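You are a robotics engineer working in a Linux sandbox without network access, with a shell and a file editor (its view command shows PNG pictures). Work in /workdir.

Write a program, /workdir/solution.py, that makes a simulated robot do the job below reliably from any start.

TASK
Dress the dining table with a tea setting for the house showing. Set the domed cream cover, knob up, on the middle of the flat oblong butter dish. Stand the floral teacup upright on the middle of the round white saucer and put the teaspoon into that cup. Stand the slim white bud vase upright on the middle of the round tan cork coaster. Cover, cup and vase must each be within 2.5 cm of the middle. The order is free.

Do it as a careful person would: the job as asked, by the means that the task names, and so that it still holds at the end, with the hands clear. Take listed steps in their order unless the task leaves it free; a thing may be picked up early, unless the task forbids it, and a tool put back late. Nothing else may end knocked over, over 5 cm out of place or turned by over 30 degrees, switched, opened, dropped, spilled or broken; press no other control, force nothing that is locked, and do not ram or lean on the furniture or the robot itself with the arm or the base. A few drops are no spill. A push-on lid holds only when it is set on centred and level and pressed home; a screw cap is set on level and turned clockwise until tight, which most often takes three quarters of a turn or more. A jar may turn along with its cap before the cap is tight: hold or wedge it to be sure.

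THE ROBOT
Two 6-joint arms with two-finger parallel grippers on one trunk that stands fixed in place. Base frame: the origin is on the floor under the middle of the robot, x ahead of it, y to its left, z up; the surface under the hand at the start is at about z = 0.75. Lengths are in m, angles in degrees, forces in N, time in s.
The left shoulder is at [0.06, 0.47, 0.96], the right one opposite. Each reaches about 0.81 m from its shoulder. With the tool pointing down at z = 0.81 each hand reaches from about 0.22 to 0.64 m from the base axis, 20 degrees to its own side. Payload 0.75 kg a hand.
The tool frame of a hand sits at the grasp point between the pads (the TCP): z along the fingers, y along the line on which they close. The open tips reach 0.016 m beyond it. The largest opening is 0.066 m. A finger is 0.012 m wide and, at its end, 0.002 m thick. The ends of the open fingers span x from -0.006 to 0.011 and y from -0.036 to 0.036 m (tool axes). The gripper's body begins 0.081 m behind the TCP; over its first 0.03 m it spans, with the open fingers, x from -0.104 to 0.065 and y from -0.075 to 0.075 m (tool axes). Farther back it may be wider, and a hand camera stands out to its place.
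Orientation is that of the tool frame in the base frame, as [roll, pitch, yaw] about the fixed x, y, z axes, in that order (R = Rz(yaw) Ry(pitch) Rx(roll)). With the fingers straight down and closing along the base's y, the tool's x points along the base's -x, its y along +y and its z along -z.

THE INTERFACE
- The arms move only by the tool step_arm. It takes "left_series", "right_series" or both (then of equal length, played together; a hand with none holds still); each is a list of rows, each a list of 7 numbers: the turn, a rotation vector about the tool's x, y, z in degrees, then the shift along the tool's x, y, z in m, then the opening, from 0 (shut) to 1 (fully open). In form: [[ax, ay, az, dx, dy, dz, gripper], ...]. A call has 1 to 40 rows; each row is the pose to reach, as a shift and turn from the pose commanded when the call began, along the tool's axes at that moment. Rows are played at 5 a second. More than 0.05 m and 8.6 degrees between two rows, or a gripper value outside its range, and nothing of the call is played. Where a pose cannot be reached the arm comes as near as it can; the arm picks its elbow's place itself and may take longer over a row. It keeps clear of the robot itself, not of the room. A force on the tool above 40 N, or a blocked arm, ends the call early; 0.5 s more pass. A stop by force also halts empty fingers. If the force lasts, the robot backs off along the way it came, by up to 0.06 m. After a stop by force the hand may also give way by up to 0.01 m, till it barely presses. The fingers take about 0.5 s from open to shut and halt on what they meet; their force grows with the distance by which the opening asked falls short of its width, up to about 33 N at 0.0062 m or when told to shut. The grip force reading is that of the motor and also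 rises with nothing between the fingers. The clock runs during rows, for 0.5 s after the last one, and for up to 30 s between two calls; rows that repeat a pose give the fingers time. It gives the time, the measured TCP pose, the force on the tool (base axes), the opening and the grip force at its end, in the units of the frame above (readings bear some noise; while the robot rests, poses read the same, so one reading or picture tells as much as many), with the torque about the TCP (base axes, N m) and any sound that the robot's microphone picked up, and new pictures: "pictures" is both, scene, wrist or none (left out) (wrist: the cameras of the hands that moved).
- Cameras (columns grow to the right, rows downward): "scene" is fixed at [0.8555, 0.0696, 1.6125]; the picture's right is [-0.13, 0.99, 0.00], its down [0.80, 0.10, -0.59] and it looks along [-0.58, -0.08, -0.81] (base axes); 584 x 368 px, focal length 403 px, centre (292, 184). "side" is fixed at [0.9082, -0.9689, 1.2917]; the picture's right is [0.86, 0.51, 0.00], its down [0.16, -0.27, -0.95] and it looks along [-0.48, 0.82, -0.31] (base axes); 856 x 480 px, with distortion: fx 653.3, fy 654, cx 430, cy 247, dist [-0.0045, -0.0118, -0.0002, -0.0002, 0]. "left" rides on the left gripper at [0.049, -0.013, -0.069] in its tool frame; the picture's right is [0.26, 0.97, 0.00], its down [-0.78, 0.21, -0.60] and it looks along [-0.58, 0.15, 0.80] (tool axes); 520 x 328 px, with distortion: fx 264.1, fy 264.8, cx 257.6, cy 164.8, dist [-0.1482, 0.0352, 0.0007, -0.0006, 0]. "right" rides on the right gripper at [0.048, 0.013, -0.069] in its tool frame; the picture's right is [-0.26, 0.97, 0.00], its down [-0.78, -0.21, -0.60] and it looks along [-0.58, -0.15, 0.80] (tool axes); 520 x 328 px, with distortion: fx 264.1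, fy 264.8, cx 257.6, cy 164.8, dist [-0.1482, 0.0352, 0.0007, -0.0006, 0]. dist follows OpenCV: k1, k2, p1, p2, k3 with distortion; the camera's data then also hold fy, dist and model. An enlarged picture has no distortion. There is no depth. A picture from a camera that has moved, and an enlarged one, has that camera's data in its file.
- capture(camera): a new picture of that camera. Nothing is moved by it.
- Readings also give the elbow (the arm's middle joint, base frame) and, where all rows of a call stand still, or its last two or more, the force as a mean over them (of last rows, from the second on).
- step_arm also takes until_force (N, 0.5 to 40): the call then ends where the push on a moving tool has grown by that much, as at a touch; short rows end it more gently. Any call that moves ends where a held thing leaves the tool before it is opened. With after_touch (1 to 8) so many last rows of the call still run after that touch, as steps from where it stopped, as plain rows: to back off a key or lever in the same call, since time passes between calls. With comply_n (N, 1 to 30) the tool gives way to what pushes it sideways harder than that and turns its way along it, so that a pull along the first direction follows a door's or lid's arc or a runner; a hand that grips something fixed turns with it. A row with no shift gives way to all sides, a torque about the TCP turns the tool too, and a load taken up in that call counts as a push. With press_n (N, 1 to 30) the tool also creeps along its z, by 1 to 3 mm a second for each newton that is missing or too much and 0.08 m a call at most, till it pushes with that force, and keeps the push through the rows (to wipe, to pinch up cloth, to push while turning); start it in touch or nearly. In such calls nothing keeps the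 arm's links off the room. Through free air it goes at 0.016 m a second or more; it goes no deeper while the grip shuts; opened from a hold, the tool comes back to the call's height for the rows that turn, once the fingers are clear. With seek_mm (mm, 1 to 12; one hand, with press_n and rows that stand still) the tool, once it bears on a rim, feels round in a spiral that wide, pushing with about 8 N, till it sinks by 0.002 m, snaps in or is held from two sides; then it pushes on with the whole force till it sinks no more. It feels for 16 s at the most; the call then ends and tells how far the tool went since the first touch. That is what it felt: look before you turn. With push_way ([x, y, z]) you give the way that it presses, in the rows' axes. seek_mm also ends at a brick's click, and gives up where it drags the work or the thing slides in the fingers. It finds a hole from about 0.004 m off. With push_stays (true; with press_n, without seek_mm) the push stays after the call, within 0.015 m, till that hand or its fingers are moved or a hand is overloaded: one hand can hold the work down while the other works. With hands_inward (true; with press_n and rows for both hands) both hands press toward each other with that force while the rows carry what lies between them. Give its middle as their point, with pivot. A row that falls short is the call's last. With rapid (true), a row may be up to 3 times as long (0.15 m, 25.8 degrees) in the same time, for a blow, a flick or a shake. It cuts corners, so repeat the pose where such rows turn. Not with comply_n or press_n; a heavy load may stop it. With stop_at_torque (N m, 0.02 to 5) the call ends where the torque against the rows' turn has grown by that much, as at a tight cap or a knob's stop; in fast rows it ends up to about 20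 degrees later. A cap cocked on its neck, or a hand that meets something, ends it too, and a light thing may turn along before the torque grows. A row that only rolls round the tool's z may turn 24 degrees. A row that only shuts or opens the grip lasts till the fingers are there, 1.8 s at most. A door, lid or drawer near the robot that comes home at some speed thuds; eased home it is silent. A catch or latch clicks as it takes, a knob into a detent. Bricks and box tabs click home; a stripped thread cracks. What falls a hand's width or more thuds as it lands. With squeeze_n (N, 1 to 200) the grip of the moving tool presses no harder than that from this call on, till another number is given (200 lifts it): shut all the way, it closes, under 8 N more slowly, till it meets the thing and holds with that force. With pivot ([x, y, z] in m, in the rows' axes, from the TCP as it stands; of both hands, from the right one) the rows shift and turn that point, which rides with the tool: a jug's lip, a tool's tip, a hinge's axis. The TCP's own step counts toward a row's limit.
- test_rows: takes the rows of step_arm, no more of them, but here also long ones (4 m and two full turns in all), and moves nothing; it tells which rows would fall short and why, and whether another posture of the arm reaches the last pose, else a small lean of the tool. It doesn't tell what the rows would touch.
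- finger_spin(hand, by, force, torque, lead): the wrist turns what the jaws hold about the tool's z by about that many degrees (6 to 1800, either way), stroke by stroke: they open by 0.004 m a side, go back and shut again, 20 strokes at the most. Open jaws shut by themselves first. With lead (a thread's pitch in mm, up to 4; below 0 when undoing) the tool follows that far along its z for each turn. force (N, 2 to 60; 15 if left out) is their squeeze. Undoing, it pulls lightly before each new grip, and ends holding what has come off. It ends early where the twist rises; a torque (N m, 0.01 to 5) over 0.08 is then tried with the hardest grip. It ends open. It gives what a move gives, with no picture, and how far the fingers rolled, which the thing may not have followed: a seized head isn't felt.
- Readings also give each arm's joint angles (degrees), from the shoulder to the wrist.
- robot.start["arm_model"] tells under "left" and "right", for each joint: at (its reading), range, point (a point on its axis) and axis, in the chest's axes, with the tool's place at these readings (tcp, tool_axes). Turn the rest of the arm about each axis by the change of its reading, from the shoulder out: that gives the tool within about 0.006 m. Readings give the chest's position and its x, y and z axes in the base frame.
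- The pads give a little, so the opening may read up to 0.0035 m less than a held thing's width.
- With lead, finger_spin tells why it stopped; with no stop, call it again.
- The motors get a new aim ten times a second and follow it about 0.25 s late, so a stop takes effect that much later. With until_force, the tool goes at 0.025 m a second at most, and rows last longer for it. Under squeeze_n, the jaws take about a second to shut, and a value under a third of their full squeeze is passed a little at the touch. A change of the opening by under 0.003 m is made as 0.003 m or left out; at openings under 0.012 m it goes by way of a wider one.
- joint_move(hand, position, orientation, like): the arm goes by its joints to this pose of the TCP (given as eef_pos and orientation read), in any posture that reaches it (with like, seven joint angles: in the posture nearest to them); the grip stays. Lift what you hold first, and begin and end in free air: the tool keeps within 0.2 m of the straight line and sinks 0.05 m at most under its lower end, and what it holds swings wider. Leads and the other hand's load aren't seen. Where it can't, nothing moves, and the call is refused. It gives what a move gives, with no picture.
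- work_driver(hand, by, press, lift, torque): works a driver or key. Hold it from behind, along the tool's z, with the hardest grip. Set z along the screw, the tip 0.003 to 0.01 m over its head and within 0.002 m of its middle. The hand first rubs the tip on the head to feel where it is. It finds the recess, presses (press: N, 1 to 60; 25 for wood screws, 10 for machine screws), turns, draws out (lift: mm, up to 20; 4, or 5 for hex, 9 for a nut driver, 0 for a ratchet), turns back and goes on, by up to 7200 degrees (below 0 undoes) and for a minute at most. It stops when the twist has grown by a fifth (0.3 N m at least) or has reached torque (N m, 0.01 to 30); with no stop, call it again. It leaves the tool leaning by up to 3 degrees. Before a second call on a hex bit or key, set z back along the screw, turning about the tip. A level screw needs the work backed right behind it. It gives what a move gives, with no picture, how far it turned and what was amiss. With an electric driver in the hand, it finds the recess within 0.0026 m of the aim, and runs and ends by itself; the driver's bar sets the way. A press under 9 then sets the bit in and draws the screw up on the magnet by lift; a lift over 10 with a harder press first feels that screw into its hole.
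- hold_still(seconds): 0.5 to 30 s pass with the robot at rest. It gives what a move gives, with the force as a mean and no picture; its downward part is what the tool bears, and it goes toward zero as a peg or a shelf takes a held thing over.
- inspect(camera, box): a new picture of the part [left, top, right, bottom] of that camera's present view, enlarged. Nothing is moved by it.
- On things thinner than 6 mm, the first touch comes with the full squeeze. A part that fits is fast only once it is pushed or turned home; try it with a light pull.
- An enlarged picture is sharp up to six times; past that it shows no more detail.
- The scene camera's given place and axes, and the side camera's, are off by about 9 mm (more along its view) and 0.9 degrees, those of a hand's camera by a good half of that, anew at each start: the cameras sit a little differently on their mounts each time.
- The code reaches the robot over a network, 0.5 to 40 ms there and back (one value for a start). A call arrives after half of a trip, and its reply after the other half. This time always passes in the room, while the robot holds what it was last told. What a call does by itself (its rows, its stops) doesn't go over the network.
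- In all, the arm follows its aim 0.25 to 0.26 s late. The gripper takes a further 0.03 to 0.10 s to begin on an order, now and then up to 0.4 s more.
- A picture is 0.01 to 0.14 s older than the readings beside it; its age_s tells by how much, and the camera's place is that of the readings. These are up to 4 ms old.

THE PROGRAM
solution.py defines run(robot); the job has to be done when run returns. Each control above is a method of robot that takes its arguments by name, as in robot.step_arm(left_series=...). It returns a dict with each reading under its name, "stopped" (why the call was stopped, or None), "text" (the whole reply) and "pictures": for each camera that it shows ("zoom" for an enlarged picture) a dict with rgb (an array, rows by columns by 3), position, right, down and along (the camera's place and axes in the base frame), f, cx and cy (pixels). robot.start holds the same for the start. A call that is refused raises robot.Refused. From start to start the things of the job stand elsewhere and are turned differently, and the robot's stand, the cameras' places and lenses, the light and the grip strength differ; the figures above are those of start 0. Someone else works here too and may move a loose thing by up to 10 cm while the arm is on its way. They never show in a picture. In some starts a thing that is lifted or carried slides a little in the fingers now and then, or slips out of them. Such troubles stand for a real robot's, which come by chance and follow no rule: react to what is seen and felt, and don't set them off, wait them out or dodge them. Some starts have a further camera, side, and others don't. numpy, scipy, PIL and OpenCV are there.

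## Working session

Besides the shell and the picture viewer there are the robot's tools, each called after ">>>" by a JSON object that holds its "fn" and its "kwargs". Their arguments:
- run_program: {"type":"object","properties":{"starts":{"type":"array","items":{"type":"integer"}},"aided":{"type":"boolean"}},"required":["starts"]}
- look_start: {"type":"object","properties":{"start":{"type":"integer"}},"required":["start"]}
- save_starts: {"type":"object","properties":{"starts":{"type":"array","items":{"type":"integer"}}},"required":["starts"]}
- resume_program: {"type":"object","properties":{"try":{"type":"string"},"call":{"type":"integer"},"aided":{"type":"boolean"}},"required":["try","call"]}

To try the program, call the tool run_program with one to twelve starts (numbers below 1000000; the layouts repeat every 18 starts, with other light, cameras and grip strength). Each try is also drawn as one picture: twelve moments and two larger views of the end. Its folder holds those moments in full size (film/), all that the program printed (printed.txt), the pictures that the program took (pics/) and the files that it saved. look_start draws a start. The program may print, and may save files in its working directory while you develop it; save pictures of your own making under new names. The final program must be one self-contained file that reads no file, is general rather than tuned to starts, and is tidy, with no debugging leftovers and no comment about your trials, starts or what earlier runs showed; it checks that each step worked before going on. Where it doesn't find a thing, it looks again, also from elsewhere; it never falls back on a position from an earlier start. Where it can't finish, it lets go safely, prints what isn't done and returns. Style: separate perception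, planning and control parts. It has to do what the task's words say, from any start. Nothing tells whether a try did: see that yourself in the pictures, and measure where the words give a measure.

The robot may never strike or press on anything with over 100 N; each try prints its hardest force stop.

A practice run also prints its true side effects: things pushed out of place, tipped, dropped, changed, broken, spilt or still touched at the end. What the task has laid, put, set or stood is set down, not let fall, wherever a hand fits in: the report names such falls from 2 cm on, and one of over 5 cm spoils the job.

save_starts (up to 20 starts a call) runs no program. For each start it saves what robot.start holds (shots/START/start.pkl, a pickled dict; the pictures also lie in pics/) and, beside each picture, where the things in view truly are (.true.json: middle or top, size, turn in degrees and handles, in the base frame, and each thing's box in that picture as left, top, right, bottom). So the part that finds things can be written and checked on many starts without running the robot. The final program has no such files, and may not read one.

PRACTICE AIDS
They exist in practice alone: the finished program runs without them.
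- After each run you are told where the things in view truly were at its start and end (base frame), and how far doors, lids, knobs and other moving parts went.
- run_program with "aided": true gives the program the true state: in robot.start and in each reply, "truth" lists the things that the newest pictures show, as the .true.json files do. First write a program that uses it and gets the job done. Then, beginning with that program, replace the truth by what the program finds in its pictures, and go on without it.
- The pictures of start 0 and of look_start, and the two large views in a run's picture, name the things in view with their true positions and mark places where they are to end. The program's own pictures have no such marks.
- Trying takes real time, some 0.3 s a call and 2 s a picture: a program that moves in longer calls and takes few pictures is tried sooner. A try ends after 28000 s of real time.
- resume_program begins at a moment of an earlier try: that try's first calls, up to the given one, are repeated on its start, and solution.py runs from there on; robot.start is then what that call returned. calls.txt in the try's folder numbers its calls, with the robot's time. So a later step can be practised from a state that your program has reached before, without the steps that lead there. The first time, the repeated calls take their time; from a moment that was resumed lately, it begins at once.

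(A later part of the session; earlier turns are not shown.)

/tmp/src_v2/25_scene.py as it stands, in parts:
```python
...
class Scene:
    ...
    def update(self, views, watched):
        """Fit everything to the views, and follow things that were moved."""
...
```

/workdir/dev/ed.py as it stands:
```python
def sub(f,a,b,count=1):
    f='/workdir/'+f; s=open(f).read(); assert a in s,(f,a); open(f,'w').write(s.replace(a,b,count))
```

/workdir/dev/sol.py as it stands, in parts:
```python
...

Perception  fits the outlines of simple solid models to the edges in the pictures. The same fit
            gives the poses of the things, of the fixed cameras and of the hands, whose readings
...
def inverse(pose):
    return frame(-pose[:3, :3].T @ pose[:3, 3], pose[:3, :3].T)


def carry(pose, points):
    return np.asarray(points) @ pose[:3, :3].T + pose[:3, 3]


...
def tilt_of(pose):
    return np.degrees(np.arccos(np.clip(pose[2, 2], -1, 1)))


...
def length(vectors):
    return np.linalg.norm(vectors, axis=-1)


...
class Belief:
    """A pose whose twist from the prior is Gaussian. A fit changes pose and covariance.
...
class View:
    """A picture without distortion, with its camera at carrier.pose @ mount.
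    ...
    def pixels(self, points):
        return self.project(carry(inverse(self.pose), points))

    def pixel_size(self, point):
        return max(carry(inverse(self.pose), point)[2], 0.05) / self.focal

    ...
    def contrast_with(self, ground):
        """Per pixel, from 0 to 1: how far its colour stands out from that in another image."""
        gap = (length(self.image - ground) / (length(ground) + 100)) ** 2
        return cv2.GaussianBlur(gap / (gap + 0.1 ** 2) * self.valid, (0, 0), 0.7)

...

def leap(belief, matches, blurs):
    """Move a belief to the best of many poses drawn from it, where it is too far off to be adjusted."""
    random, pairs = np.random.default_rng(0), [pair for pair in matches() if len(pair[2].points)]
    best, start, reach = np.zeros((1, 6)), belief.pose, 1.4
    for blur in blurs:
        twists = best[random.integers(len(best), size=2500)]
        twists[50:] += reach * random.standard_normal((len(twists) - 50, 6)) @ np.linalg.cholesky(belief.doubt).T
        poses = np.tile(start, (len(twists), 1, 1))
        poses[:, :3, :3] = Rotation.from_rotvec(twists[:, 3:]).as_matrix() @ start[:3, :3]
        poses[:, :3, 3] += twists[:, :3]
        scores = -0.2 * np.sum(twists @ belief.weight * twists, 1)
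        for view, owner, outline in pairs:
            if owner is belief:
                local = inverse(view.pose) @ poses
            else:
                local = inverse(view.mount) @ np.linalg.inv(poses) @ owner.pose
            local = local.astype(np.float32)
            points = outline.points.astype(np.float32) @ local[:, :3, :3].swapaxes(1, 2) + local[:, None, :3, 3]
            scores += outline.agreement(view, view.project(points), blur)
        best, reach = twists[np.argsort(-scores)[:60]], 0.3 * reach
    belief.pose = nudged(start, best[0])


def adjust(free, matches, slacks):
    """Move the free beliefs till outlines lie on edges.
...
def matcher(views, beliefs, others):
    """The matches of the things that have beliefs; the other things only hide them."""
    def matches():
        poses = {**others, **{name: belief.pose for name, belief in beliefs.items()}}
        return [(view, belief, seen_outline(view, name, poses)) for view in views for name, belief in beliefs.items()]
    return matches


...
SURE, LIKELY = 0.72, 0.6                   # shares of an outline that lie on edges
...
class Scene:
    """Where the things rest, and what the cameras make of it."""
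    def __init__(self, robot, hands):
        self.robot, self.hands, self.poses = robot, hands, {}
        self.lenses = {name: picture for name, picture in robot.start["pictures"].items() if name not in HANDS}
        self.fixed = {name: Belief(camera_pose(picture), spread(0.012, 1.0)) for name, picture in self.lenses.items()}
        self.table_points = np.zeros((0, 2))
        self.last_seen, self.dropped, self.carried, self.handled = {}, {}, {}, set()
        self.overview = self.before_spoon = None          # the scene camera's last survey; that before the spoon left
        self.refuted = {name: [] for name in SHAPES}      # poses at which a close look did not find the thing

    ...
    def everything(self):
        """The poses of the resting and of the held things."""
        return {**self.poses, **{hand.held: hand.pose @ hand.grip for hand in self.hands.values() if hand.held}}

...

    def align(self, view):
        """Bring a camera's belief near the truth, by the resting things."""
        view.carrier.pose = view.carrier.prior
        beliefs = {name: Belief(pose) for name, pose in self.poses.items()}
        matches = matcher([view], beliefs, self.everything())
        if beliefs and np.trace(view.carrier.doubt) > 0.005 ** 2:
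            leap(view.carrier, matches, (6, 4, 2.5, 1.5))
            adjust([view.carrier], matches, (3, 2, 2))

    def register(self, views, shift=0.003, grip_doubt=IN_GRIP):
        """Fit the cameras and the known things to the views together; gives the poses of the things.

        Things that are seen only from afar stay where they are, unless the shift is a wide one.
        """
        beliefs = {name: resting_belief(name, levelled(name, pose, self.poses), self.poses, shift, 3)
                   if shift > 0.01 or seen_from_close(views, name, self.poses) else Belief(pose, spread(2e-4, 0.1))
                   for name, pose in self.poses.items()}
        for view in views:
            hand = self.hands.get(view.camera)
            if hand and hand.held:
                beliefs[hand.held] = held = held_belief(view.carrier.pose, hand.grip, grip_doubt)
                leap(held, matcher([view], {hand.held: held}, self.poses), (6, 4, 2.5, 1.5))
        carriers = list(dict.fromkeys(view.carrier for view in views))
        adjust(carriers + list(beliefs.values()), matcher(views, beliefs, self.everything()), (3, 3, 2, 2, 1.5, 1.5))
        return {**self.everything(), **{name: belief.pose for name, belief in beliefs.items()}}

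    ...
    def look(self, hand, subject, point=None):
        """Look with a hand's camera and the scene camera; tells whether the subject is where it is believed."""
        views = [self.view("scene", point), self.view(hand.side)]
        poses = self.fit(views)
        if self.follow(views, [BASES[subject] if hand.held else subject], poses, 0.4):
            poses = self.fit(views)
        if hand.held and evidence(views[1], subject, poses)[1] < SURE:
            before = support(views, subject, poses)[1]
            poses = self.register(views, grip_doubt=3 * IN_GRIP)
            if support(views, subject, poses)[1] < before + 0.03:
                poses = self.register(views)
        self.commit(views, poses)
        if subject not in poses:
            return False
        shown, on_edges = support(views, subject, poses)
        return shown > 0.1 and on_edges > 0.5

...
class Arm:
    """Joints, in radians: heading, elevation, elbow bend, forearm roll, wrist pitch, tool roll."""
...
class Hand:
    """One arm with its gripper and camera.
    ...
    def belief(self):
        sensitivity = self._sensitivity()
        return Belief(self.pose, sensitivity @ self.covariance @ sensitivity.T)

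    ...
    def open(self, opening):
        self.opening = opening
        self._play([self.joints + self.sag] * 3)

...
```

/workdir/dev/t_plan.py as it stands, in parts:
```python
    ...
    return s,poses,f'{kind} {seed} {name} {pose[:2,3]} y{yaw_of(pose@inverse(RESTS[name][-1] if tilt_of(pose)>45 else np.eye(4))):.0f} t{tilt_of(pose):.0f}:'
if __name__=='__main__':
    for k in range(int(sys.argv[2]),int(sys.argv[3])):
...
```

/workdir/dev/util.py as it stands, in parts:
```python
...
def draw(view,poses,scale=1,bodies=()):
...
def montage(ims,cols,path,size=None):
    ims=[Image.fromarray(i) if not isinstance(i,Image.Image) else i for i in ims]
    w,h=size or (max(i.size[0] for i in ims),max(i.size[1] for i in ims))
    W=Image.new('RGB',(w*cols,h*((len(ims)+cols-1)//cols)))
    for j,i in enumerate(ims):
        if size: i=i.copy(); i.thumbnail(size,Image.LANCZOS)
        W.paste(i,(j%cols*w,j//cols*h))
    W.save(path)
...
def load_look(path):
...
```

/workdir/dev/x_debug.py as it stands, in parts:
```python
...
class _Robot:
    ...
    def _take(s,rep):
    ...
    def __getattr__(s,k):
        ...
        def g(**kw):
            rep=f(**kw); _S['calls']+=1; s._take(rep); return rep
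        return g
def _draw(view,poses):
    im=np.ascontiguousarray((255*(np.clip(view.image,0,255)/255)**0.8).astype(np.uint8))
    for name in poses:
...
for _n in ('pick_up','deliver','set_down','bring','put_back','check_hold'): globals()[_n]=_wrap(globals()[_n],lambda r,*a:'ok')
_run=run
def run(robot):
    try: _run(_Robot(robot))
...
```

```bash
cd /workdir && head -60 runs/013_start11/log.txt | cut -c1-260; cat dev/util.py
```

```text
[5 10s] find dish spots 45 -> [602. -11. 750.] 0.99 cpu 1.3
[5 10s] find saucer spots 45 -> [351.  37. 750.] 0.98 cpu 0.3
[5 10s] find coaster spots 45 -> [ 392. -289.  750.] 0.91 cpu 0.3
[5 10s] find cover spots 45 -> [572. 294. 750.] 1.00 cpu 1.8
[5 10s] find vase spots 45 -> [ 521. -276.  750.] 0.90 cpu 0.4
[6 10s] find cup spots 45 -> [330. 240. 750.] 0.91 cpu 2.3
[7 10s] find spoon spots 45 -> [426. -96. 750.] 0.81 cpu 24.3
[7 10s] LOOK 1 dis:98/90/97 sau:98/94/98 coa:92/98/97 cov:99/98/92 vas:90/73/92 cup:91/87/79 spo:83/63/83
[7 10s]     left corr [ 4.5  4.4 -3.   1.4 -1.5  1.6] w 66.0
[7 10s]     right corr [ 5.8  1.6 -1.9 -0.6 -0.9 -1.5] w 66.0
[7 10s]     err [4.9 2.2 0. ] 
[7 10s] plan cover left goal [594. -18. 756.] tilt 50 q [-38.  17.  35. -38.  31.  49.] cpu 0.1
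[10 46s] LOOK 2 dis:98/91 sau:99/- coa:92/93 cov:99/98 vas:90/85 cup:89/- spo:82/87
[10 46s]     left corr [-0.8 -4.5 -1.   0.1  0.4 -0.3] w 52.1
[10 46s]     err [4.9 2.2 0. ] 
[12 52s] reach miss [ 1.1  0.9  2.   0.2 -0.6  0.1] cpu 0.0
[14 52s] LOOK 3 dis:98/86 sau:98/- coa:92/87 cov:99/98 vas:90/87 cup:95/- spo:81/87
[14 52s]     left corr [ 0.   0.8  1.   0.1  0.1 -0. ] w 52.1
[14 52s]     err [4.9 2.  0. ] 
[17 59s] reach miss [-0.4  0.1 -0.4 -0.1  0.  -0.1] cpu 0.0
[19 59s] LOOK 4 dis:98/89 sau:98/- coa:92/87 cov:99/82 vas:90/86 cup:92/- spo:80/89
[19 59s]     left corr [-0.5  0.9  0.5  0.1 -0.1 -0.1] w 52.1
[19 59s]     err [4.9 2.1 0. ] 
[20 61s] reach miss [-0.3 -0.7  0.5 -0.  -0.1 -0.1] cpu 0.0
[21 63s] shut width 22.1 z 822.2 cpu 0.0
[21 63s] pick_up ok cpu 3.1
[22 65s] MOVED cover [0.562, 0.286, 0.787] -> [0.559, 0.286, 0.802] yaw 90.0 89.0 tilt 1
[24 65s] LOOK 5 dis:98/91 sau:98/- coa:92/83 vas:90/87 cup:92/- spo:81/84 cov:99/74
[24 65s]     left corr [ 0.1  0.1  0.1 -0.  -0.   0.1] w 22.1 grip [ 0.6 -0.3  0.1] [-0.4  0.6  0.2] tilt 1.0
[24 65s]     err [ 4.9  2.2 -0. ] cov[-0.6 -0.4 -0.5]t1
[24 65s] safest_path heights 3 3 3 3 3 3 3 3 4 5 5 5 5 5 5 5 4 4 4 4 4 3 cpu 0.5
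[27 74s] find vase spots 4 -> [ 532. -291.  750.] 0.75 cpu 0.1
[27 74s] LOOK 6 dis:98/- sau:-/- coa:-/- vas:-/75 cup:-/- spo:-/- cov:55/86
[27 74s]     left corr [14.7 -2.2 -2.   0.1 -0.3  0.6] w 22.1 grip [ 0.1 -2.   1.8] [0.3 0.7 1. ] tilt 2.5
[27 74s]     err [5.2 2.  0. ] vas[19.3 -3.4  0. ] cov[16.2 -2.3 -1.4]t1
[27 74s] SETBACK in bring the table has changed on the way with the cover
[28 77s] shut width 22.1 z 851.7 cpu 0.0
[31 79s] LOOK 7 dis:99/- sau:98/- coa:96/- vas:33/92 cup:91/- spo:-/- cov:66/84
[31 79s]     left corr [ 1.  -0.1 -0.1 -0.2  0.2 -0.1] w 22.1 grip [ 0.6 -0.2  0.8] [-0.6  0.   1.2] tilt 1.9
[31 79s]     err [ 5.2  2.  -0. ] vas[19.3 -2.4 -0. ] cov[18.  -2.6 -2. ]t1
[31 79s] safest_path heights 3 3 3 3 cpu 0.5
[34 82s] LOOK 8 dis:94/- sau:-/- coa:-/- vas:-/93 cup:-/- spo:-/- cov:29/88
[34 82s]     left corr [ 0.1  0.4  0.1 -0.1  0.   0. ] w 22.1 grip [-1.1  0.9 -1.6] [ 1.2 -0.5 -2.6] tilt 0.7
[34 82s]     err [ 5.2  2.  -0. ] vas[19.  -2.6 -0. ] cov[15.4 -1.  -1.2]t2
[34 82s] SETBACK in check_hold the cover is not in the fingers as it was
[34 82s] SETBACK in bring the cover is not in the fingers as it was
[35 84s] shut width 22.1 z 856.4 cpu 0.0
[37 84s] LOOK 9 dis:95/- sau:99/- coa:98/- vas:33/92 cup:91/- spo:-/- cov:34/88
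[37 84s]     left corr [-0.1  0.3  0.1  0.1  0.  -0.1] w 22.1 grip [ 0.  -0.1  0. ] [-0.2 -0.1  0.2] tilt 0.6
[37 84s]     err [5.2 2.  0. ] vas[18.1 -2.6  0. ] cov[15.3 -0.9 -0.9]t2
[37 84s] SETBACK in check_hold the cover is not in the fingers as it was
[38 87s] shut width 22.1 z 856.7 cpu 0.0
[40 87s] LOOK 10 dis:95/- sau:99/- coa:98/- vas:32/92 cup:92/- spo:-/- cov:35/84
[40 87s]     left corr [-0.5  0.2  0.1  0.   0.  -0.2] w 22.1 grip [-0.1  0.1 -0.3] [-0.  -0.  -0.2] tilt 0.8
[40 87s]     err [5.2 2.  0. ] vas[16.4 -1.7  0. ] cov[14.7 -0.5 -1.4]t2
[40 87s] SETBACK in check_hold the cover is not in the fingers as it was
[41 90s] shut width 22.1 z 857.2 cpu 0.0
[41 90s] safest_path heights 3 4 4 4 4 4 5 5 5 5 5 5 5 4 3 3 3 3 3 3 3 2 cpu 0.5
[43 100s] put_back ok cpu 0.5
[44 101s] open width 52.1 z 821.4 cpu 0.0
import sys,pickle,json,time; sys.path.insert(0,'/workdir/dev')
from sol import *
from PIL import Image
NAMES={'butter dish lid':'cover','floral teacup':'cup','teaspoon':'spoon','bud vase':'vase','coaster':'coaster','gold-rimmed saucer':'saucer','butter dish':'dish'}
def truth_poses(tr):
    out={}
    for o in tr:
        if 'centre' in o and o['name'] in NAMES:
            n=NAMES[o['name']]; T=standing(*o['centre'][:2],o['yaw'],o['foot_top_z'][0])
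            if n=='cup': T=T@frame((-0.0143,0,0))
            out[n]=T
    return out
def layout(s):
    out={}
    for c in('scene','side'): out.update(truth_poses(json.load(open(f'/workdir/shots/{s%18}/pics/000_{c}.true.json'))['things']))
    return out
def shot(s): return pickle.load(open(f'/workdir/shots/{s}/start.pkl','rb'))
def draw(view,poses,scale=1,bodies=()):
    im=cv2.resize(np.clip(view.image,0,255).astype(np.uint8),None,fx=scale,fy=scale,interpolation=cv2.INTER_CUBIC)
    for solid,T in bodies:
        q=view.pixels(carry(T,solid.corners)); cv2.polylines(im,[cv2.convexHull(np.clip((q+0.5)*scale,-5000,5000).astype(np.int32))],True,(0,255,0))
    for name in poses:
        o=seen_outline(view,name,poses,150)
        for p in view.pixels(carry(poses[name],o.points)):
            x,y=np.round((p+0.5)*scale-0.5).astype(int)
            if 0<=x<im.shape[1] and 0<=y<im.shape[0]: im[y:y+2,x:x+2]=(255,0,0)
    return im
def montage(ims,cols,path,size=None):
    ims=[Image.fromarray(i) if not isinstance(i,Image.Image) else i for i in ims]
    w,h=size or (max(i.size[0] for i in ims),max(i.size[1] for i in ims))
    W=Image.new('RGB',(w*cols,h*((len(ims)+cols-1)//cols)))
    for j,i in enumerate(ims):
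        if size: i=i.copy(); i.thumbnail(size,Image.LANCZOS)
        W.paste(i,(j%cols*w,j//cols*h))
    W.save(path)
FIRM=spread(1e-5,1e-3); LOOSE_ON_TABLE=spread((0.02,0.02,1e-4),(0.01,0.01,20))
def fit(views,beliefs,slacks,others={},cams=()): adjust(list(beliefs.values())+list(cams),matcher(views,beliefs,others),slacks)
def load_look(path):
    d=pickle.load(open(path,'rb')); views=[]
    for v in d['views']:
        w=View.__new__(View); w.image=cv2.imdecode(v['image'],1).astype(np.float32); w.valid=cv2.imdecode(v['valid'],0)
        w.focal,w.centre,w.camera=v['focal'],v['centre'],v['camera']; w._directions,w._contrasts,w.screens,w.change={}, {}, [],None
        w.carrier=Belief(v['tool'],spread(0.002,0.5)); w.mount=inverse(v['tool'])@v['pose']; w.width=v['width']
        if v['width'] is not None: w.screened(fingers(v['tool'],v['width']),0.001)
        views.append(w)
    return d['poses'],views,d['truth']
```

View /workdir/runs/013_start11/look06.jpg

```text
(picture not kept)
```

```bash
cd /workdir && df -h . | tail -1 && du -sh runs && ls runs/013_start11/pics | head -12 && cat runs/013_start11/pics/025_zoom.json 2>/dev/null | head -c 600; ls runs/013_start11/pics | sed -n 20,34p; head -30 runs/013_start11/calls.txt
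```

```text
/dev/vda        252G  3.6G   78G   5% /
2.1G	runs
000_left.json
000_left.png
000_right.json
000_right.png
000_scene.json
000_scene.png
000_side.json
000_side.png
004_scene.json
004_scene.png
005_left.json
005_left.png
012_scene.png
013_left.json
013_left.png
017_scene.json
017_scene.png
018_left.json
018_left.png
023_scene.json
023_scene.png
024_left.json
024_left.png
029_scene.json
029_scene.png
030_left.json
030_left.png
1 4.9 s step_arm
2 9.8 s step_arm
3 9.8 s capture
4 9.8 s capture
5 9.8 s capture
6 15.8 s inspect
7 41.9 s inspect
8 46.5 s step_arm
9 46.5 s capture
10 46.5 s capture
11 50.5 s step_arm
12 52.3 s step_arm
13 52.3 s capture
14 52.3 s capture
15 56.3 s step_arm
16 57.7 s step_arm
17 59.0 s step_arm
18 59.0 s capture
19 59.0 s capture
20 61.2 s step_arm
21 63.2 s step_arm
22 65.1 s step_arm
23 65.1 s capture
24 65.1 s capture
25 74.4 s step_arm
26 74.4 s inspect
27 74.4 s capture
28 77.3 s step_arm
29 79.0 s step_arm
30 79.0 s capture
```

```bash
cd /workdir && grep -n "vase" runs/013_start3/log.txt | grep -n "not in the fingers" | head -3; awk '/DROPPED vase/{f=1} f' runs/013_start3/log.txt | head -70 | cut -c1-220
```

```text
10:228:[209 411s] SETBACK in check_hold the vase is not in the fingers as it was
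11:229:[209 411s] SETBACK in bring the vase is not in the fingers as it was
12:234:[212 414s] SETBACK in check_hold the vase is not in the fingers as it was
[183 356s] DROPPED vase from 0.006 [ 417.8 -122.4  766.3]
[183 356s] SETBACK in bring own drop of the vase
[183 356s] SETBACK in deliver the vase has slipped from the fingers
[189 363s] find spoon spots 4 -> [304. -30. 750.] 0.90 cpu 7.6
[190 363s] find vase spots 4 -> [ 414. -158.  782.] 0.82 cpu 3.5
[190 363s] LOOK 37 dis:90/92/92/90 sau:96/97/96/93 coa:82/90/92/77 cov:79/74/91/86 cup:79/86/73/87 spo:69/83/63/58 vas:87/84/90/75
[190 363s]     left corr [ 0.4  0.8 -0.6 -0.2 -0.   0. ] w 66.0
[190 363s]     right corr [-0.8 -0.1 -1.6  0.5 -0.6  0.1] w 66.0
[190 363s]     err [-0.5 -0.5 -0. ] spo[2.8 2.6 0.2]t18 vas[-1.3 -0.3 -1.8]t94
[190 363s] plan vase right goal [ 267. -177.  756.] tilt 60 q [ 76.  44.  82. -39.  98. 146.] cpu 0.1
[193 385s] LOOK 38 dis:92/- sau:96/- coa:75/90 cov:78/- cup:79/- spo:68/- vas:89/90
[193 385s]     right corr [ 6.5 -1.5  1.4  0.5  0.7  1. ] w 66.0
[193 385s]     err [-0.4 -0.5 -0. ] coa[-4.   1.4  0. ] spo[2.8 2.6 0.2]t18 vas[-1.1 -0.6 -1. ]t94
[195 390s] reach miss [ 1.5 -0.7  0.1  0.  -0.  -0.2] cpu 0.0
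[197 390s] LOOK 39 dis:92/- sau:96/- coa:72/94 cov:79/- cup:79/- spo:69/- vas:88/91
[197 390s]     right corr [-1.5  0.9 -0.8  0.1  0.4  0.3] w 66.0
[197 390s]     err [-0.4 -0.5  0. ] coa[-5.4  1.4  0. ] spo[2.7 2.6 0.2]t18 vas[-0.1 -0.2  0.2]t94
[199 395s] reach miss [ 0.9  0.   0.6  0.3 -0.1 -0.1] cpu 0.0
[201 395s] LOOK 40 dis:93/- sau:96/- coa:79/85 cov:78/- cup:80/- spo:69/- vas:91/83
[201 395s]     right corr [-1.1  0.8  3.8  0.1  0.1  0.1] w 66.0
[201 395s]     err [-0.3 -0.4 -0. ] spo[2.7 2.5 0.2]t18 vas[-0.2  0.6  0.7]t94
[202 397s] reach miss [ 0.1 -0.  -0.5 -0.1  0.1  0.3] cpu 0.0
[203 399s] shut width 28.4 z 777.8 cpu 0.0
[203 399s] pick_up ok cpu 1.6
[204 402s] MOVED vase [0.409, -0.232, 0.777] -> [0.408, -0.233, 0.793] yaw 173.0 179.0 tilt 73
[206 402s] LOOK 41 dis:93/- sau:96/- coa:80/71 cov:78/- cup:80/- spo:68/- vas:84/88
[206 402s]     right corr [ 0.6 -0.9  0.4  0.   0.7 -0.2] w 28.6 grip [ -4.9 -12.1   1.1] [-10.9   0.1  14.3] tilt 80.9
[206 402s]     err [-0.2 -0.6  0. ] spo[2.5 2.7 0.2]t18 vas[ 0.6 -0.2  4.8]t73
[206 402s] safest_path heights 3 4 4 4 4 4 4 4 4 4 4 4 4 4 4 4 4 4 4 4 4 4 4 4 4 cpu 0.3
[209 411s] LOOK 42 dis:-/- sau:-/- coa:71/- cov:-/- cup:92/- spo:79/- vas:22/71
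[209 411s]     right corr [-4.2  2.5  1.1  0.1 -0.2 -0. ] w 28.6 grip [-1.7 -1.7 -2.4] [-6.5  0.6  3.1] tilt 2.6
[209 411s]     err [-0.3  0.2 -0. ] coa[-4.7 -1.4  0. ] spo[0.6 0.6 0.2]t18 vas[-6.5 10.7  2.8]t26
[209 411s] SETBACK in check_hold the vase is not in the fingers as it was
[209 411s] SETBACK in bring the vase is not in the fingers as it was
[210 414s] shut width 28.6 z 923.6 cpu 0.0
[212 414s] LOOK 43 dis:92/- sau:95/- coa:80/- cov:81/- cup:75/- spo:74/- vas:27/65
[212 414s]     right corr [-0.7  1.2  0.5 -0.4 -0.1 -0.1] w 28.6 grip [ 1.8 -1.3 -0.9] [-6.4 -2.   5.6] tilt 4.0
[212 414s]     err [-0.2  0.1  0. ] coa[-4.8 -1.4  0. ] spo[0.5 0.7 0.2]t18 vas[-3.1  3.4  5.2]t26
[212 414s] SETBACK in check_hold the vase is not in the fingers as it was
[213 416s] shut width 28.6 z 924.6 cpu 0.0
[215 416s] LOOK 44 dis:93/- sau:95/- coa:81/- cov:80/- cup:75/- spo:74/- vas:25/67
[215 416s]     right corr [ 0.2  0.9  0.3 -0.1  0.2  0. ] w 28.6 grip [-0.4 -3.1  1.4] [-4.6 -0.4  3.5] tilt 7.1
[215 416s]     err [-0.1  0.1  0. ] coa[-4.9 -1.3  0. ] spo[0.4 0.7 0.2]t18 vas[0.4 0.1 7.2]t26
[215 416s] SETBACK in check_hold the vase is not in the fingers as it was
[216 419s] shut width 28.6 z 925.1 cpu 0.0
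[218 419s] LOOK 45 dis:93/- sau:96/- coa:84/- cov:81/- cup:76/- spo:74/- vas:27/75
[218 419s]     right corr [ 0.4  0.   0.3 -0.1  0.  -0.1] w 28.6 grip [ 0.2 -3.5 -0.3] [-1.3 -0.7  2.1] tilt 10.6
[218 419s]     err [-0.1 -0.5  0. ] coa[-4.9 -0.8  0. ] spo[0.4 1.3 0.2]t18 vas[ 2.1 -1.7  6.4]t26
[218 419s] SETBACK in check_hold the vase is not in the fingers as it was
[219 422s] shut width 28.6 z 925.8 cpu 0.0
[219 422s] safest_path heights 4 4 4 4 4 4 4 4 4 4 4 4 4 4 4 4 4 4 4 4 4 4 4 4 cpu 0.4
[222 436s] put_back ok cpu 0.5
[223 437s] open width 66.0 z 795.5 cpu 0.0
[223 437s] deliver ok cpu 4.1
[229 451s] find vase spots 4 -> [ 434. -166.  782.] 0.84 cpu 2.4
[230 451s] find spoon spots 4 -> [304. -30. 750.] 0.89 cpu 6.4
[230 451s] LOOK 46 dis:92/93/94 sau:96/96/94 coa:81/90/85 cov:78/94/80 cup:79/83/72 spo:70/85/53 vas:87/84/92
[230 451s]     left corr [ 0.   0.7 -0.1 -0.1 -0.1 -0.1] w 66.0
[230 451s]     right corr [-2.5  0.2 -7.  -0.1 -1.7 -0.7] w 66.0
[230 451s]     err [ 0.1 -0.4 -0. ] spo[2.2 2.7 0.2]t18 vas[-0.9  0.  -1.1]t94
[230 451s] plan vase right goal [ 267. -177.  756.] tilt 60 q [ 76.  45.  83. -38.  97. 145.] cpu 0.0
[233 471s] LOOK 47 dis:93/- sau:96/- coa:74/90 cov:79/- cup:79/- spo:69/- vas:88/90
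[233 471s]     right corr [ 6.8 -2.7  0.1  0.5  0.8  0.7] w 66.0
[233 471s]     err [ 0.1 -0.5 -0. ] coa[-4.7  1.7  0. ] spo[2.2 2.8 0.2]t18 vas[-1.  -0.3 -0.8]t94
[235 476s] reach miss [ 0.4 -1.   0.1  0.2 -0.1  0.1] cpu 0.0
[237 476s] LOOK 48 dis:93/- sau:96/- coa:78/67 cov:78/- cup:79/- spo:71/- vas:91/93
[237 476s]     right corr [-1.9  1.4  5.2 -0.1  0.1 -0. ] w 66.0
[237 476s]     err [ 0.1 -0.3 -0. ] coa[-3.7  0.2 -0. ] spo[2.2 2.7 0.2]t18 vas[0.  0.6 1.2]t94
[240 482s] reach miss [-0.4  0.1  0.1 -0.1  0.1  0. ] cpu 0.0
[242 482s] LOOK 49 dis:93/- sau:96/- coa:78/- cov:79/- cup:79/- spo:70/- vas:90/84
```

```bash
cd /workdir && cp -r src /tmp/src_v3 && cat > /tmp/e1.py <<'EOF'
import sys; sys.path.insert(0,'/workdir/dev')
from ed import sub
sub('src/20_perception.py','''def leap(belief, matches, blurs):
    """Move a belief to the best of many poses drawn from it, where it is too far off to be adjusted."""
    random, pairs = np.random.default_rng(0), [pair for pair in matches() if len(pair[2].points)]
    best, start, reach = np.zeros((1, 6)), belief.pose, 1.4
''','''def leap(belief, matches, blurs=(6, 4, 2.5, 1.5), loads=()):
    """Move a belief to the best of many poses drawn from it, where it is too far off to be adjusted.

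    loads are the beliefs of the things that would move along with it.
    """
    random, pairs = np.random.default_rng(0), [pair for pair in matches() if len(pair[2].points)]
    best, start, reach = np.zeros((1, 6)), belief.pose, 1.4
''')
sub('src/20_perception.py','''            if owner is belief:
                local = inverse(view.pose) @ poses
''','''            if owner is belief or owner in loads:
                local = inverse(view.pose) @ poses @ (inverse(start) @ owner.pose)
''')
sub('src/25_scene.py','''    def align(self, view):
        """Bring a camera's belief near the truth, by the resting things."""
        view.carrier.pose = view.carrier.prior
        beliefs = {name: Belief(pose) for name, pose in self.poses.items()}
        matches = matcher([view], beliefs, self.everything())
        if beliefs and np.trace(view.carrier.doubt) > 0.005 ** 2:
            leap(view.carrier, matches, (6, 4, 2.5, 1.5))
            adjust([view.carrier], matches, (3, 2, 2))
''','''    def align(self, view, witnesses=()):
        """Bring a camera's belief near the truth: by the resting things, and by its hand's load in other views."""
        view.carrier.pose, hand = view.carrier.prior, self.hands.get(view.camera)
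        matches = matcher([view], {name: Belief(pose) for name, pose in self.poses.items()}, self.everything())
        if hand and hand.held:
            load = Belief(hand.pose @ hand.grip)
            witnessed = matcher(witnesses, {hand.held: load}, self.poses)
            leap(view.carrier, lambda: matches() + witnessed(), loads=[load])
        elif self.poses and np.trace(view.carrier.doubt) > 0.005 ** 2:
            leap(view.carrier, matches)
            adjust([view.carrier], matches, (3, 2, 2))
''')
sub('src/25_scene.py','''leap(held, matcher([view], {hand.held: held}, self.poses), (6, 4, 2.5, 1.5))''','''leap(held, matcher(views, {hand.held: held}, self.poses))''')
sub('src/25_scene.py','''        for view in views:
            self.align(view)
        return self.register(views)
''','''        for index, view in enumerate(views):
            self.align(view, views[:index])
        return self.register(views)
''')
sub('src/25_scene.py','''        if hand.held and evidence(views[1], subject, poses)[1] < SURE:
''','''        if hand.held and any(shown > 0.15 and on_edges < SURE
                             for shown, on_edges in (evidence(view, subject, poses) for view in views)):
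''')
# recording for exact replays
sub('dev/x_debug.py','''            rep=f(**kw); _S['calls']+=1; s._take(rep); return rep
''','''            rep=f(**kw); _S['calls']+=1; s._take(rep)
            if _S.get('rec') is not None and k in ('capture','inspect'): _S['rec'].append((k,kw,_pack(list(rep['pictures'].values())[0])))
            return rep
''')
s=open('/workdir/dev/x_debug.py').read()
s=s.replace('''_run=run
''','''def _pack(p): return {**{k:v for k,v in p.items() if k!='rgb'},'png':cv2.imencode('.png',np.ascontiguousarray(p['rgb']))[1]}
_vinit=View.__init__
def _vi(self,picture,*a): _vinit(self,picture,*a); self.picture=picture
View.__init__=_vi
def _state(sc):
    d={k:v for k,v in sc.__dict__.items() if k not in ('robot','hands','fixed','lenses','overview','before_spoon')}
    d['fixed']={k:(b.pose,b.prior,b.doubt) for k,b in sc.fixed.items()}
    d['lenses']={k:{**p,'rgb':p['rgb'].shape} for k,p in sc.lenses.items()}
    d['hands']={s:{k:v for k,v in h.__dict__.items() if k not in ('robot','arm')} for s,h in sc.hands.items()}
    d['start']={k:v for k,v in sc.robot.start.items() if k in ('arm_model','chest position','chest axes')}
    o=sc.overview
    d['overview']=None if o is None else (_pack(o.picture),o.carrier.pose,o.change is not None)
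    d['before_spoon']=None if sc.before_spoon is None else cv2.imencode('.png',np.clip(sc.before_spoon+0.5,0,255).astype(np.uint8))[1]
    return _pickle.dumps(d)
def _record(f):
    def g(self,*a):
        st=_state(self); _S['rec']=[]
        r=f(self,*a)
        _pickle.dump(dict(kind=f.__name__,args=[x.side if isinstance(x,Hand) else x for x in a],state=st,calls=_S['rec'],truth=dict(_S['truth']),result=r),open(f"state{_S['n']:02d}.pkl",'wb')); _S['rec']=None
        return r
    return g
Scene.look=_record(Scene.look); Scene.survey=_record(Scene.survey)
_run=run
''')
# the old pickles are no longer needed
import re
s=re.sub(r"    _pickle.dump\(dict\(poses=poses,truth.*\n","",s)
open('/workdir/dev/x_debug.py','w').write(s)
EOF
python3 /tmp/e1.py && cat > dev/again.py <<'EOF'
"""Replay a recorded look or survey with the present code."""
from util import *
import sol,glob,re,os
np.set_printoptions(suppress=True,precision=1,linewidth=220)
MID={'cover':(0,0,.0372),'cup':(.0143,0,.033),'vase':(0,0,.075),'spoon':(0,0,.0068),'dish':(0,0,.0075),'saucer':(0,0,.0078),'coaster':(0,0,.003)}
def unpack(p): return {**p,'rgb':cv2.imdecode(p['png'],1)}
class Robot:
    def __init__(s,d,start): s.calls,s.start,s.made=d['calls'],start,0
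    def capture(s,camera):
        for k,kw,p in s.calls:
            if k=='capture' and kw['camera']==camera: return {'pictures':{camera:unpack(p)}}
        raise KeyError(camera)
    def inspect(s,camera,box):
        box=np.array(box,float); zs=[(abs(np.array(kw['box'])-box).max(),p) for k,kw,p in s.calls if k=='inspect']
        best=min(zs,key=lambda z:z[0],default=None)
        if best and best[0]<0.25*(box[3]-box[1]): return {'pictures':{'zoom':unpack(best[1])}}
        s.made+=1
        try: p=s.capture(camera)['pictures'][camera]
        except KeyError: return {'pictures':{'zoom':unpack(best[1])}}
        k=p['rgb'].shape[0]/(box[3]-box[1]); l,t,r,b=box.astype(int)
        return {'pictures':{'zoom':{**p,'rgb':cv2.resize(p['rgb'][t:b,l:r],None,fx=k,fy=k,interpolation=cv2.INTER_CUBIC),'f':p['f']*k,'cx':(p['cx']-l)*k,'cy':(p['cy']-t)*k}}}
def load(path):
    d=pickle.load(open(path,'rb')); st=pickle.loads(d['state']); r=Robot(d,st.pop('start'))
    hands={}
    for side,v in st.pop('hands').items():
        h=hands[side]=Hand.__new__(Hand); h.__dict__.update(v); h.robot,h.arm=r,Arm(r.start,side)
    r.start['pictures']={k:{**p,'rgb':np.zeros(p['rgb'],np.uint8)} for k,p in st.pop('lenses').items()}
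    sc=Scene(r,hands)
    for k,(pose,prior,doubt) in st.pop('fixed').items(): sc.fixed[k]=Belief(prior,doubt); sc.fixed[k].pose=pose
    o,b=st.pop('overview'),st.pop('before_spoon'); sc.__dict__.update(st)
    if b is not None: sc.before_spoon=cv2.imdecode(b,1).astype(np.float32)
    if o:
        sc.overview=View(unpack(o[0]),Belief(o[1])); sc.overview.camera='scene'
        if o[2]: sc.overview.change=sc.overview.contrast_with(sc.before_spoon)
    commit=sc.commit
    def c(views,poses): sc.views,sc.fitted=views,poses; commit(views,poses)
    sc.commit=c
    args=[hands[d['args'][0]]]+d['args'][1:] if d['args'] else []
    return sc,d,args
def again(path):
    sc,d,args=load(path); sc.result=getattr(sc,d['kind'])(*args); return sc,d,args
def errors(poses,truth):
    e={k:(carry(poses[k],MID[k])-truth[k]['centre'])*1e3 for k in poses if k in truth}
    g=np.median(list(e.values()),0)*[1,1,0]
    return {k:x-g for k,x in e.items()}
def report(sc,d):
    s=' '.join(f"{n[:3]}:"+'/'.join(('%d'%(e*100) if s>0.15 else '-') for s,e in [evidence(v,n,sc.fitted) for v in sc.views]) for n in sc.fitted)
    return s+' | '+' '.join(f"{k[:3]}{x} t{tilt_of(sc.fitted[k]):.0f}/{d['truth'][k].get('tilt',0)}" for k,x in errors(sc.fitted,d['truth']).items() if length(x)>3)
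if __name__=='__main__':
    for p in sys.argv[1:]:
        t=time.process_time(); sc,d,args=again(p); print(p,d['kind'],d['args'][:2],'was',d['result'],'now',sc.result,report(sc,d),f'{time.process_time()-t:.1f}s')
    montage([draw(v,sc.fitted) for v in sc.views],2,'/tmp/again.png')
EOF
python3 dev/build.py x_debug && python3 -c "import ast;ast.parse(open('/workdir/solution.py').read())" && rm -rf runs/00[2-9]_* && echo ok
```

```text
ok
```

```bash
cd /workdir && grep -n "changed on the way to the spoon" runs/013_start5/log.txt | head -3; n=$(grep -n "changed on the way to the spoon" runs/013_start5/log.txt | sed -n 1p | cut -d: -f1); sed -n "$((n-22)),$((n+16))p" runs/013_start5/log.txt | cut -c1-200
```

```text
252:[267 494s] SETBACK in pick_up the table has changed on the way to the spoon
356:[385 716s] SETBACK in pick_up the table has changed on the way to the spoon
518:[638 1202s] SETBACK in pick_up the table has changed on the way to the spoon
[248 460s] LOOK 41 dis:99/97 sau:90/98 coa:97/- vas:-/- cov:81/81 spo:56/38 cup:83/94
[248 460s]     right corr [ 0.1  0.5  0.7 -0.1 -0.1  0.3] w 35.9
[248 460s]     err [ 2.1  8.1 -0. ] spo[ 0.4 -1.8  0.2]t18
[248 460s] set_down ok cpu 0.6
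[248 460s] deliver ok cpu 2.2
[257 470s] find spoon spots 4 -> [495. -10. 758.] 0.60 cpu 6.1
[257 470s] LOOK 42 dis:93/96/93 sau:81/97/96 coa:94/84/98 vas:86/92/87 cov:61/89/81 spo:46/63/58 cup:73/76/77
[257 470s]     left corr [-0.7  0.   0.3  0.  -0.   0.1] w 65.9
[257 470s]     right corr [ 1.5  1.3 -2.8 -0.  -0.3 -0.4] w 65.9
[257 470s]     err [2.1 9.2 0. ] cov[-0.6  3.6  0.1] spo[0.1 1.6 0.2]t18 cup[-0.3 -3.1  0.7]
[257 470s] plan spoon none cpu 0.2
[257 470s] plan spoon none cpu 0.2
[257 470s] plan spoon right goal [ 400. -150.  750.] tilt 15 q [42. 31. 63.  2. 73. 97.] cpu 1.7
[263 486s] find spoon spots 4 -> [508.   4. 770.] 0.56 cpu 4.3
[263 486s] LOOK 43 dis:93/- sau:76/91 coa:95/97 vas:86/- cov:65/- spo:43/60 cup:72/79
[263 486s]     right corr [ 0.7 -2.9  0.5  0.5  0.1 -0.1] w 32.0
[263 486s]     err [2.1 9.2 0. ] cov[-0.6  3.5  0.2] spo[0.9 0.6 0.2]t18 cup[ 0.6 -2.9  1.3]
[264 494s] reach miss [-0.4 -1.6 -1.3  0.3  0.2  0. ] cpu 0.0
[267 494s] find spoon spots 4 -> [340.  66. 806.] 0.75 cpu 5.1
[267 494s] LOOK 44 dis:91/- sau:79/98 coa:-/- vas:85/- cov:73/- spo:65/- cup:76/89
[267 494s]     right corr [ 1.8  0.3  2.9 -0.5  0.1 -0. ] w 32.0
[267 494s]     err [ 1.5  9.2 -0. ] cov[0.  3.4 0.2] spo[-70.2  98.1  53.1]t18 cup[-0.1 -3.6 -0.2]
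[267 494s] SETBACK in pick_up the table has changed on the way to the spoon
[276 509s] find spoon spots 4 -> [241. -25. 750.] 0.58 cpu 6.7
[279 509s] find spoon spots 4 -> [405. -41. 750.] 0.59 cpu 10.0
[281 509s] find spoon spots 4 -> [365. 107. 764.] 0.47 cpu 3.0
[284 509s] find spoon spots 45 -> [408. -40. 750.] 0.61 cpu 38.2
[285 509s] find spoon spots 4 -> None 0.00 cpu 2.7
[288 509s] find spoon spots 4 -> [244.  66. 765.] 0.53 cpu 3.2
[291 509s] find spoon spots 4 -> [ 249. -401.  750.] 0.55 cpu 2.4
[293 509s] find spoon spots 4 -> [257. 249. 750.] 0.55 cpu 2.6
[295 509s] find spoon spots 4 -> [504.  -1. 757.] 0.49 cpu 2.4
[298 509s] find spoon spots 4 -> [522.   6. 756.] 0.49 cpu 2.3
[300 509s] find spoon spots 4 -> [ 598. -418.  766.] 0.47 cpu 2.0
[301 509s] find spoon spots 4 -> None 0.00 cpu 1.9
[301 509s] LOOK 45 dis:91/96/91/88 sau:80/97/95/93 coa:93/86/97/87 vas:87/92/88/87 cov:80/80/84/94 cup:72/76/76/85 spo:43/53/66/68
[301 509s]     left corr [-0.3  0.1 -0.2 -0.   0.  -0. ] w 65.9
[301 509s]     right corr [-1.1  2.5 -2.1 -0.1 -0.   0. ] w 65.9
[301 509s]     err [ 2.   7.6 -0. ] spo[0.6 0.  0.2]t18
```

```bash
cd /workdir && n=$(grep -n "does not get where" runs/013_start11/log.txt | sed -n 1p | cut -d: -f1); sed -n "$((n-16)),$((n+12))p" runs/013_start11/log.txt | cut -c1-200; tail -12 runs/013_start11/log.txt | cut -c1-200
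```

```text
[483 891s]     right corr [ 0.1 -0.1  0.  -0.  -0.   0. ] w 66.0
[483 891s]     err [4.7 3.5 0. ] spo[-2.7 12.5  8.2]t12
[483 891s] plan spoon left goal [412. 112. 804.] tilt 25 q [-38.  31.  49. -22.  90. -49.] cpu 0.1
[489 942s] find spoon spots 4 -> [280. -53. 750.] 0.68 cpu 4.1
[489 942s] LOOK 85 dis:95/97 sau:98/90 coa:89/83 cov:81/81 vas:83/97 cup:81/87 spo:54/55
[489 942s]     left corr [-1.7  3.6 -2.  -0.  -0.3 -0.6] w 31.7
[489 942s]     err [5.1 3.5 0. ] spo[-1.4  7.8  8.2]t12
[490 950s] reach miss [ 1.4  1.4  0.3 -0.1  0.4  0.1] cpu 0.0
[496 950s] find spoon spots 4 -> [268.  44. 760.] 0.59 cpu 4.4
[496 950s] LOOK 86 dis:97/95 sau:97/87 coa:94/- cov:85/75 vas:84/- cup:82/- spo:54/48
[496 950s]     left corr [ 1.5 -0.2  0.9  0.5  0.1 -0. ] w 31.7
[496 950s]     err [5.3 4.2 0. ] spo[-1.4  7.   8.2]t12
[498 958s] TEXT left hand out of reach, approached as far as the arm can: row 1 (row 1: the arm would meet the robot's body; short by 0.003 m and 0.0 degrees)
[499 959s] TEXT left hand out of reach, approached as far as the arm can: row 1 (row 1: the arm would meet the robot's body; short by 0.01 m and 1.0 degrees)
[500 960s] TEXT left hand out of reach, approached as far as the arm can: row 1 (row 1: the arm would meet the robot's body; short by 0.013 m and 1.0 degrees)
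[501 961s] TEXT left hand out of reach, approached as far as the arm can: row 1 (row 1: the arm would meet the robot's body; short by 0.013 m and 1.0 degrees)
[501 961s] SETBACK in reach the left hand does not get where it is sent
[501 961s] SETBACK in pick_up the left hand does not get where it is sent
[510 971s] find spoon spots 4 -> [277. -53. 764.] 0.63 cpu 5.2
[510 971s] LOOK 87 dis:96/84/91 sau:98/92/95 coa:92/89/96 cov:85/80/87 vas:83/75/89 cup:83/93/83 spo:55/53/51
[510 971s]     left corr [ 0.8 -3.2  2.1 -0.4  0.1  0.5] w 65.5
[510 971s]     right corr [ 0.   0.4  0.2 -0.  -0.  -0.1] w 66.0
[510 971s]     err [5.  3.9 0. ] spo[-3.3 12.3  8.2]t12
[510 971s] plan spoon left goal [413. 112. 804.] tilt 25 q [-38.  31.  49. -22.  90. -49.] cpu 0.1
[516 985s] find spoon spots 4 -> [280. -53. 750.] 0.65 cpu 4.2
[516 985s] LOOK 88 dis:95/97 sau:98/90 coa:90/83 cov:85/76 vas:84/95 cup:82/91 spo:54/54
[516 985s]     left corr [-2.1  3.7 -2.5 -0.1 -0.2 -0.5] w 31.7
[516 985s]     err [ 5.6  3.9 -0. ] spo[-2.1  7.5  8.2]t12
[518 994s] reach miss [ 1.6  0.1 -0.4  0.1 -0.1  0.2] cpu 0.0
[687 1362s] find spoon spots 4 -> [215.   0. 750.] 0.52 cpu 3.4
[689 1362s] find spoon spots 4 -> [214.   2. 750.] 0.51 cpu 2.8
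[692 1362s] find spoon spots 4 -> [ 278. -343.  764.] 0.53 cpu 2.3
[693 1362s] find spoon spots 4 -> None 0.00 cpu 1.9
[695 1362s] find spoon spots 4 -> [654. -17. 764.] 0.44 cpu 2.3
[696 1362s] find spoon spots 4 -> None 0.00 cpu 2.0
[697 1362s] find spoon spots 4 -> None 0.00 cpu 2.1
[698 1362s] find spoon spots 4 -> None 0.00 cpu 2.2
[698 1362s] LOOK 102 dis:96/87/91/95 sau:98/92/93/95 coa:91/91/96/84 cov:86/81/87/95 vas:83/75/90/93 cup:85/80/79/83
[698 1362s]     left corr [ 1.6  1.   0.7  0.1  0.1 -0. ] w 66.0
[698 1362s]     right corr [-0.8 -0.2  0.3 -0.1 -0.3  0.2] w 66.0
[698 1362s]     err [5.2 4.5 0. ] 
```

```bash
cd /workdir && cat > /tmp/v.py <<'EOF'
import sys; sys.path.insert(0,'/workdir/dev')
from util import *
ims=[]
for run,n in (('013_start5',42),('013_start5',43),('013_start11',85),('013_start11',86)):
    poses,views,truth=load_look(f'runs/{run}/look{n:02d}.pkl'); print(truth['spoon'])
    for v in (views[0],views[-1]):
        c=v.pixels(poses['spoon'][:3,3]); r=int(0.1/v.pixel_size(poses['spoon'][:3,3])); k=max(1,round(200/r))
        im=draw(v,{'spoon':poses['spoon']},k); c=(c*k).astype(int); r*=k
        ims.append(np.array(Image.fromarray(im).crop((c[0]-r,c[1]-r,c[0]+r,c[1]+r)).resize((380,380))))
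montage(ims,4,'/tmp/m.png')
EOF
python3 /tmp/v.py
```

```text
{'name': 'teaspoon', 'centre': [0.408, -0.047, 0.757], 'size': [0.14, 0.029, 0.014], 'yaw': 5.0, 'tilt': 18, 'foot_top_z': [0.746, 0.769], 'handles': [[0.389, -0.049, 0.757]]}
{'name': 'teaspoon', 'centre': [0.408, -0.047, 0.757], 'size': [0.14, 0.029, 0.014], 'yaw': 5.0, 'tilt': 18, 'foot_top_z': [0.746, 0.769], 'handles': [[0.389, -0.049, 0.757]]}
{'name': 'teaspoon', 'centre': [0.272, -0.06, 0.749], 'size': [0.14, 0.029, 0.014], 'yaw': -7.0, 'tilt': 12, 'foot_top_z': [0.728, 0.77], 'handles': [[0.253, -0.057, 0.745]]}
{'name': 'teaspoon', 'centre': [0.272, -0.06, 0.749], 'size': [0.14, 0.029, 0.014], 'yaw': -7.0, 'tilt': 12, 'foot_top_z': [0.728, 0.77], 'handles': [[0.253, -0.057, 0.745]]}
```

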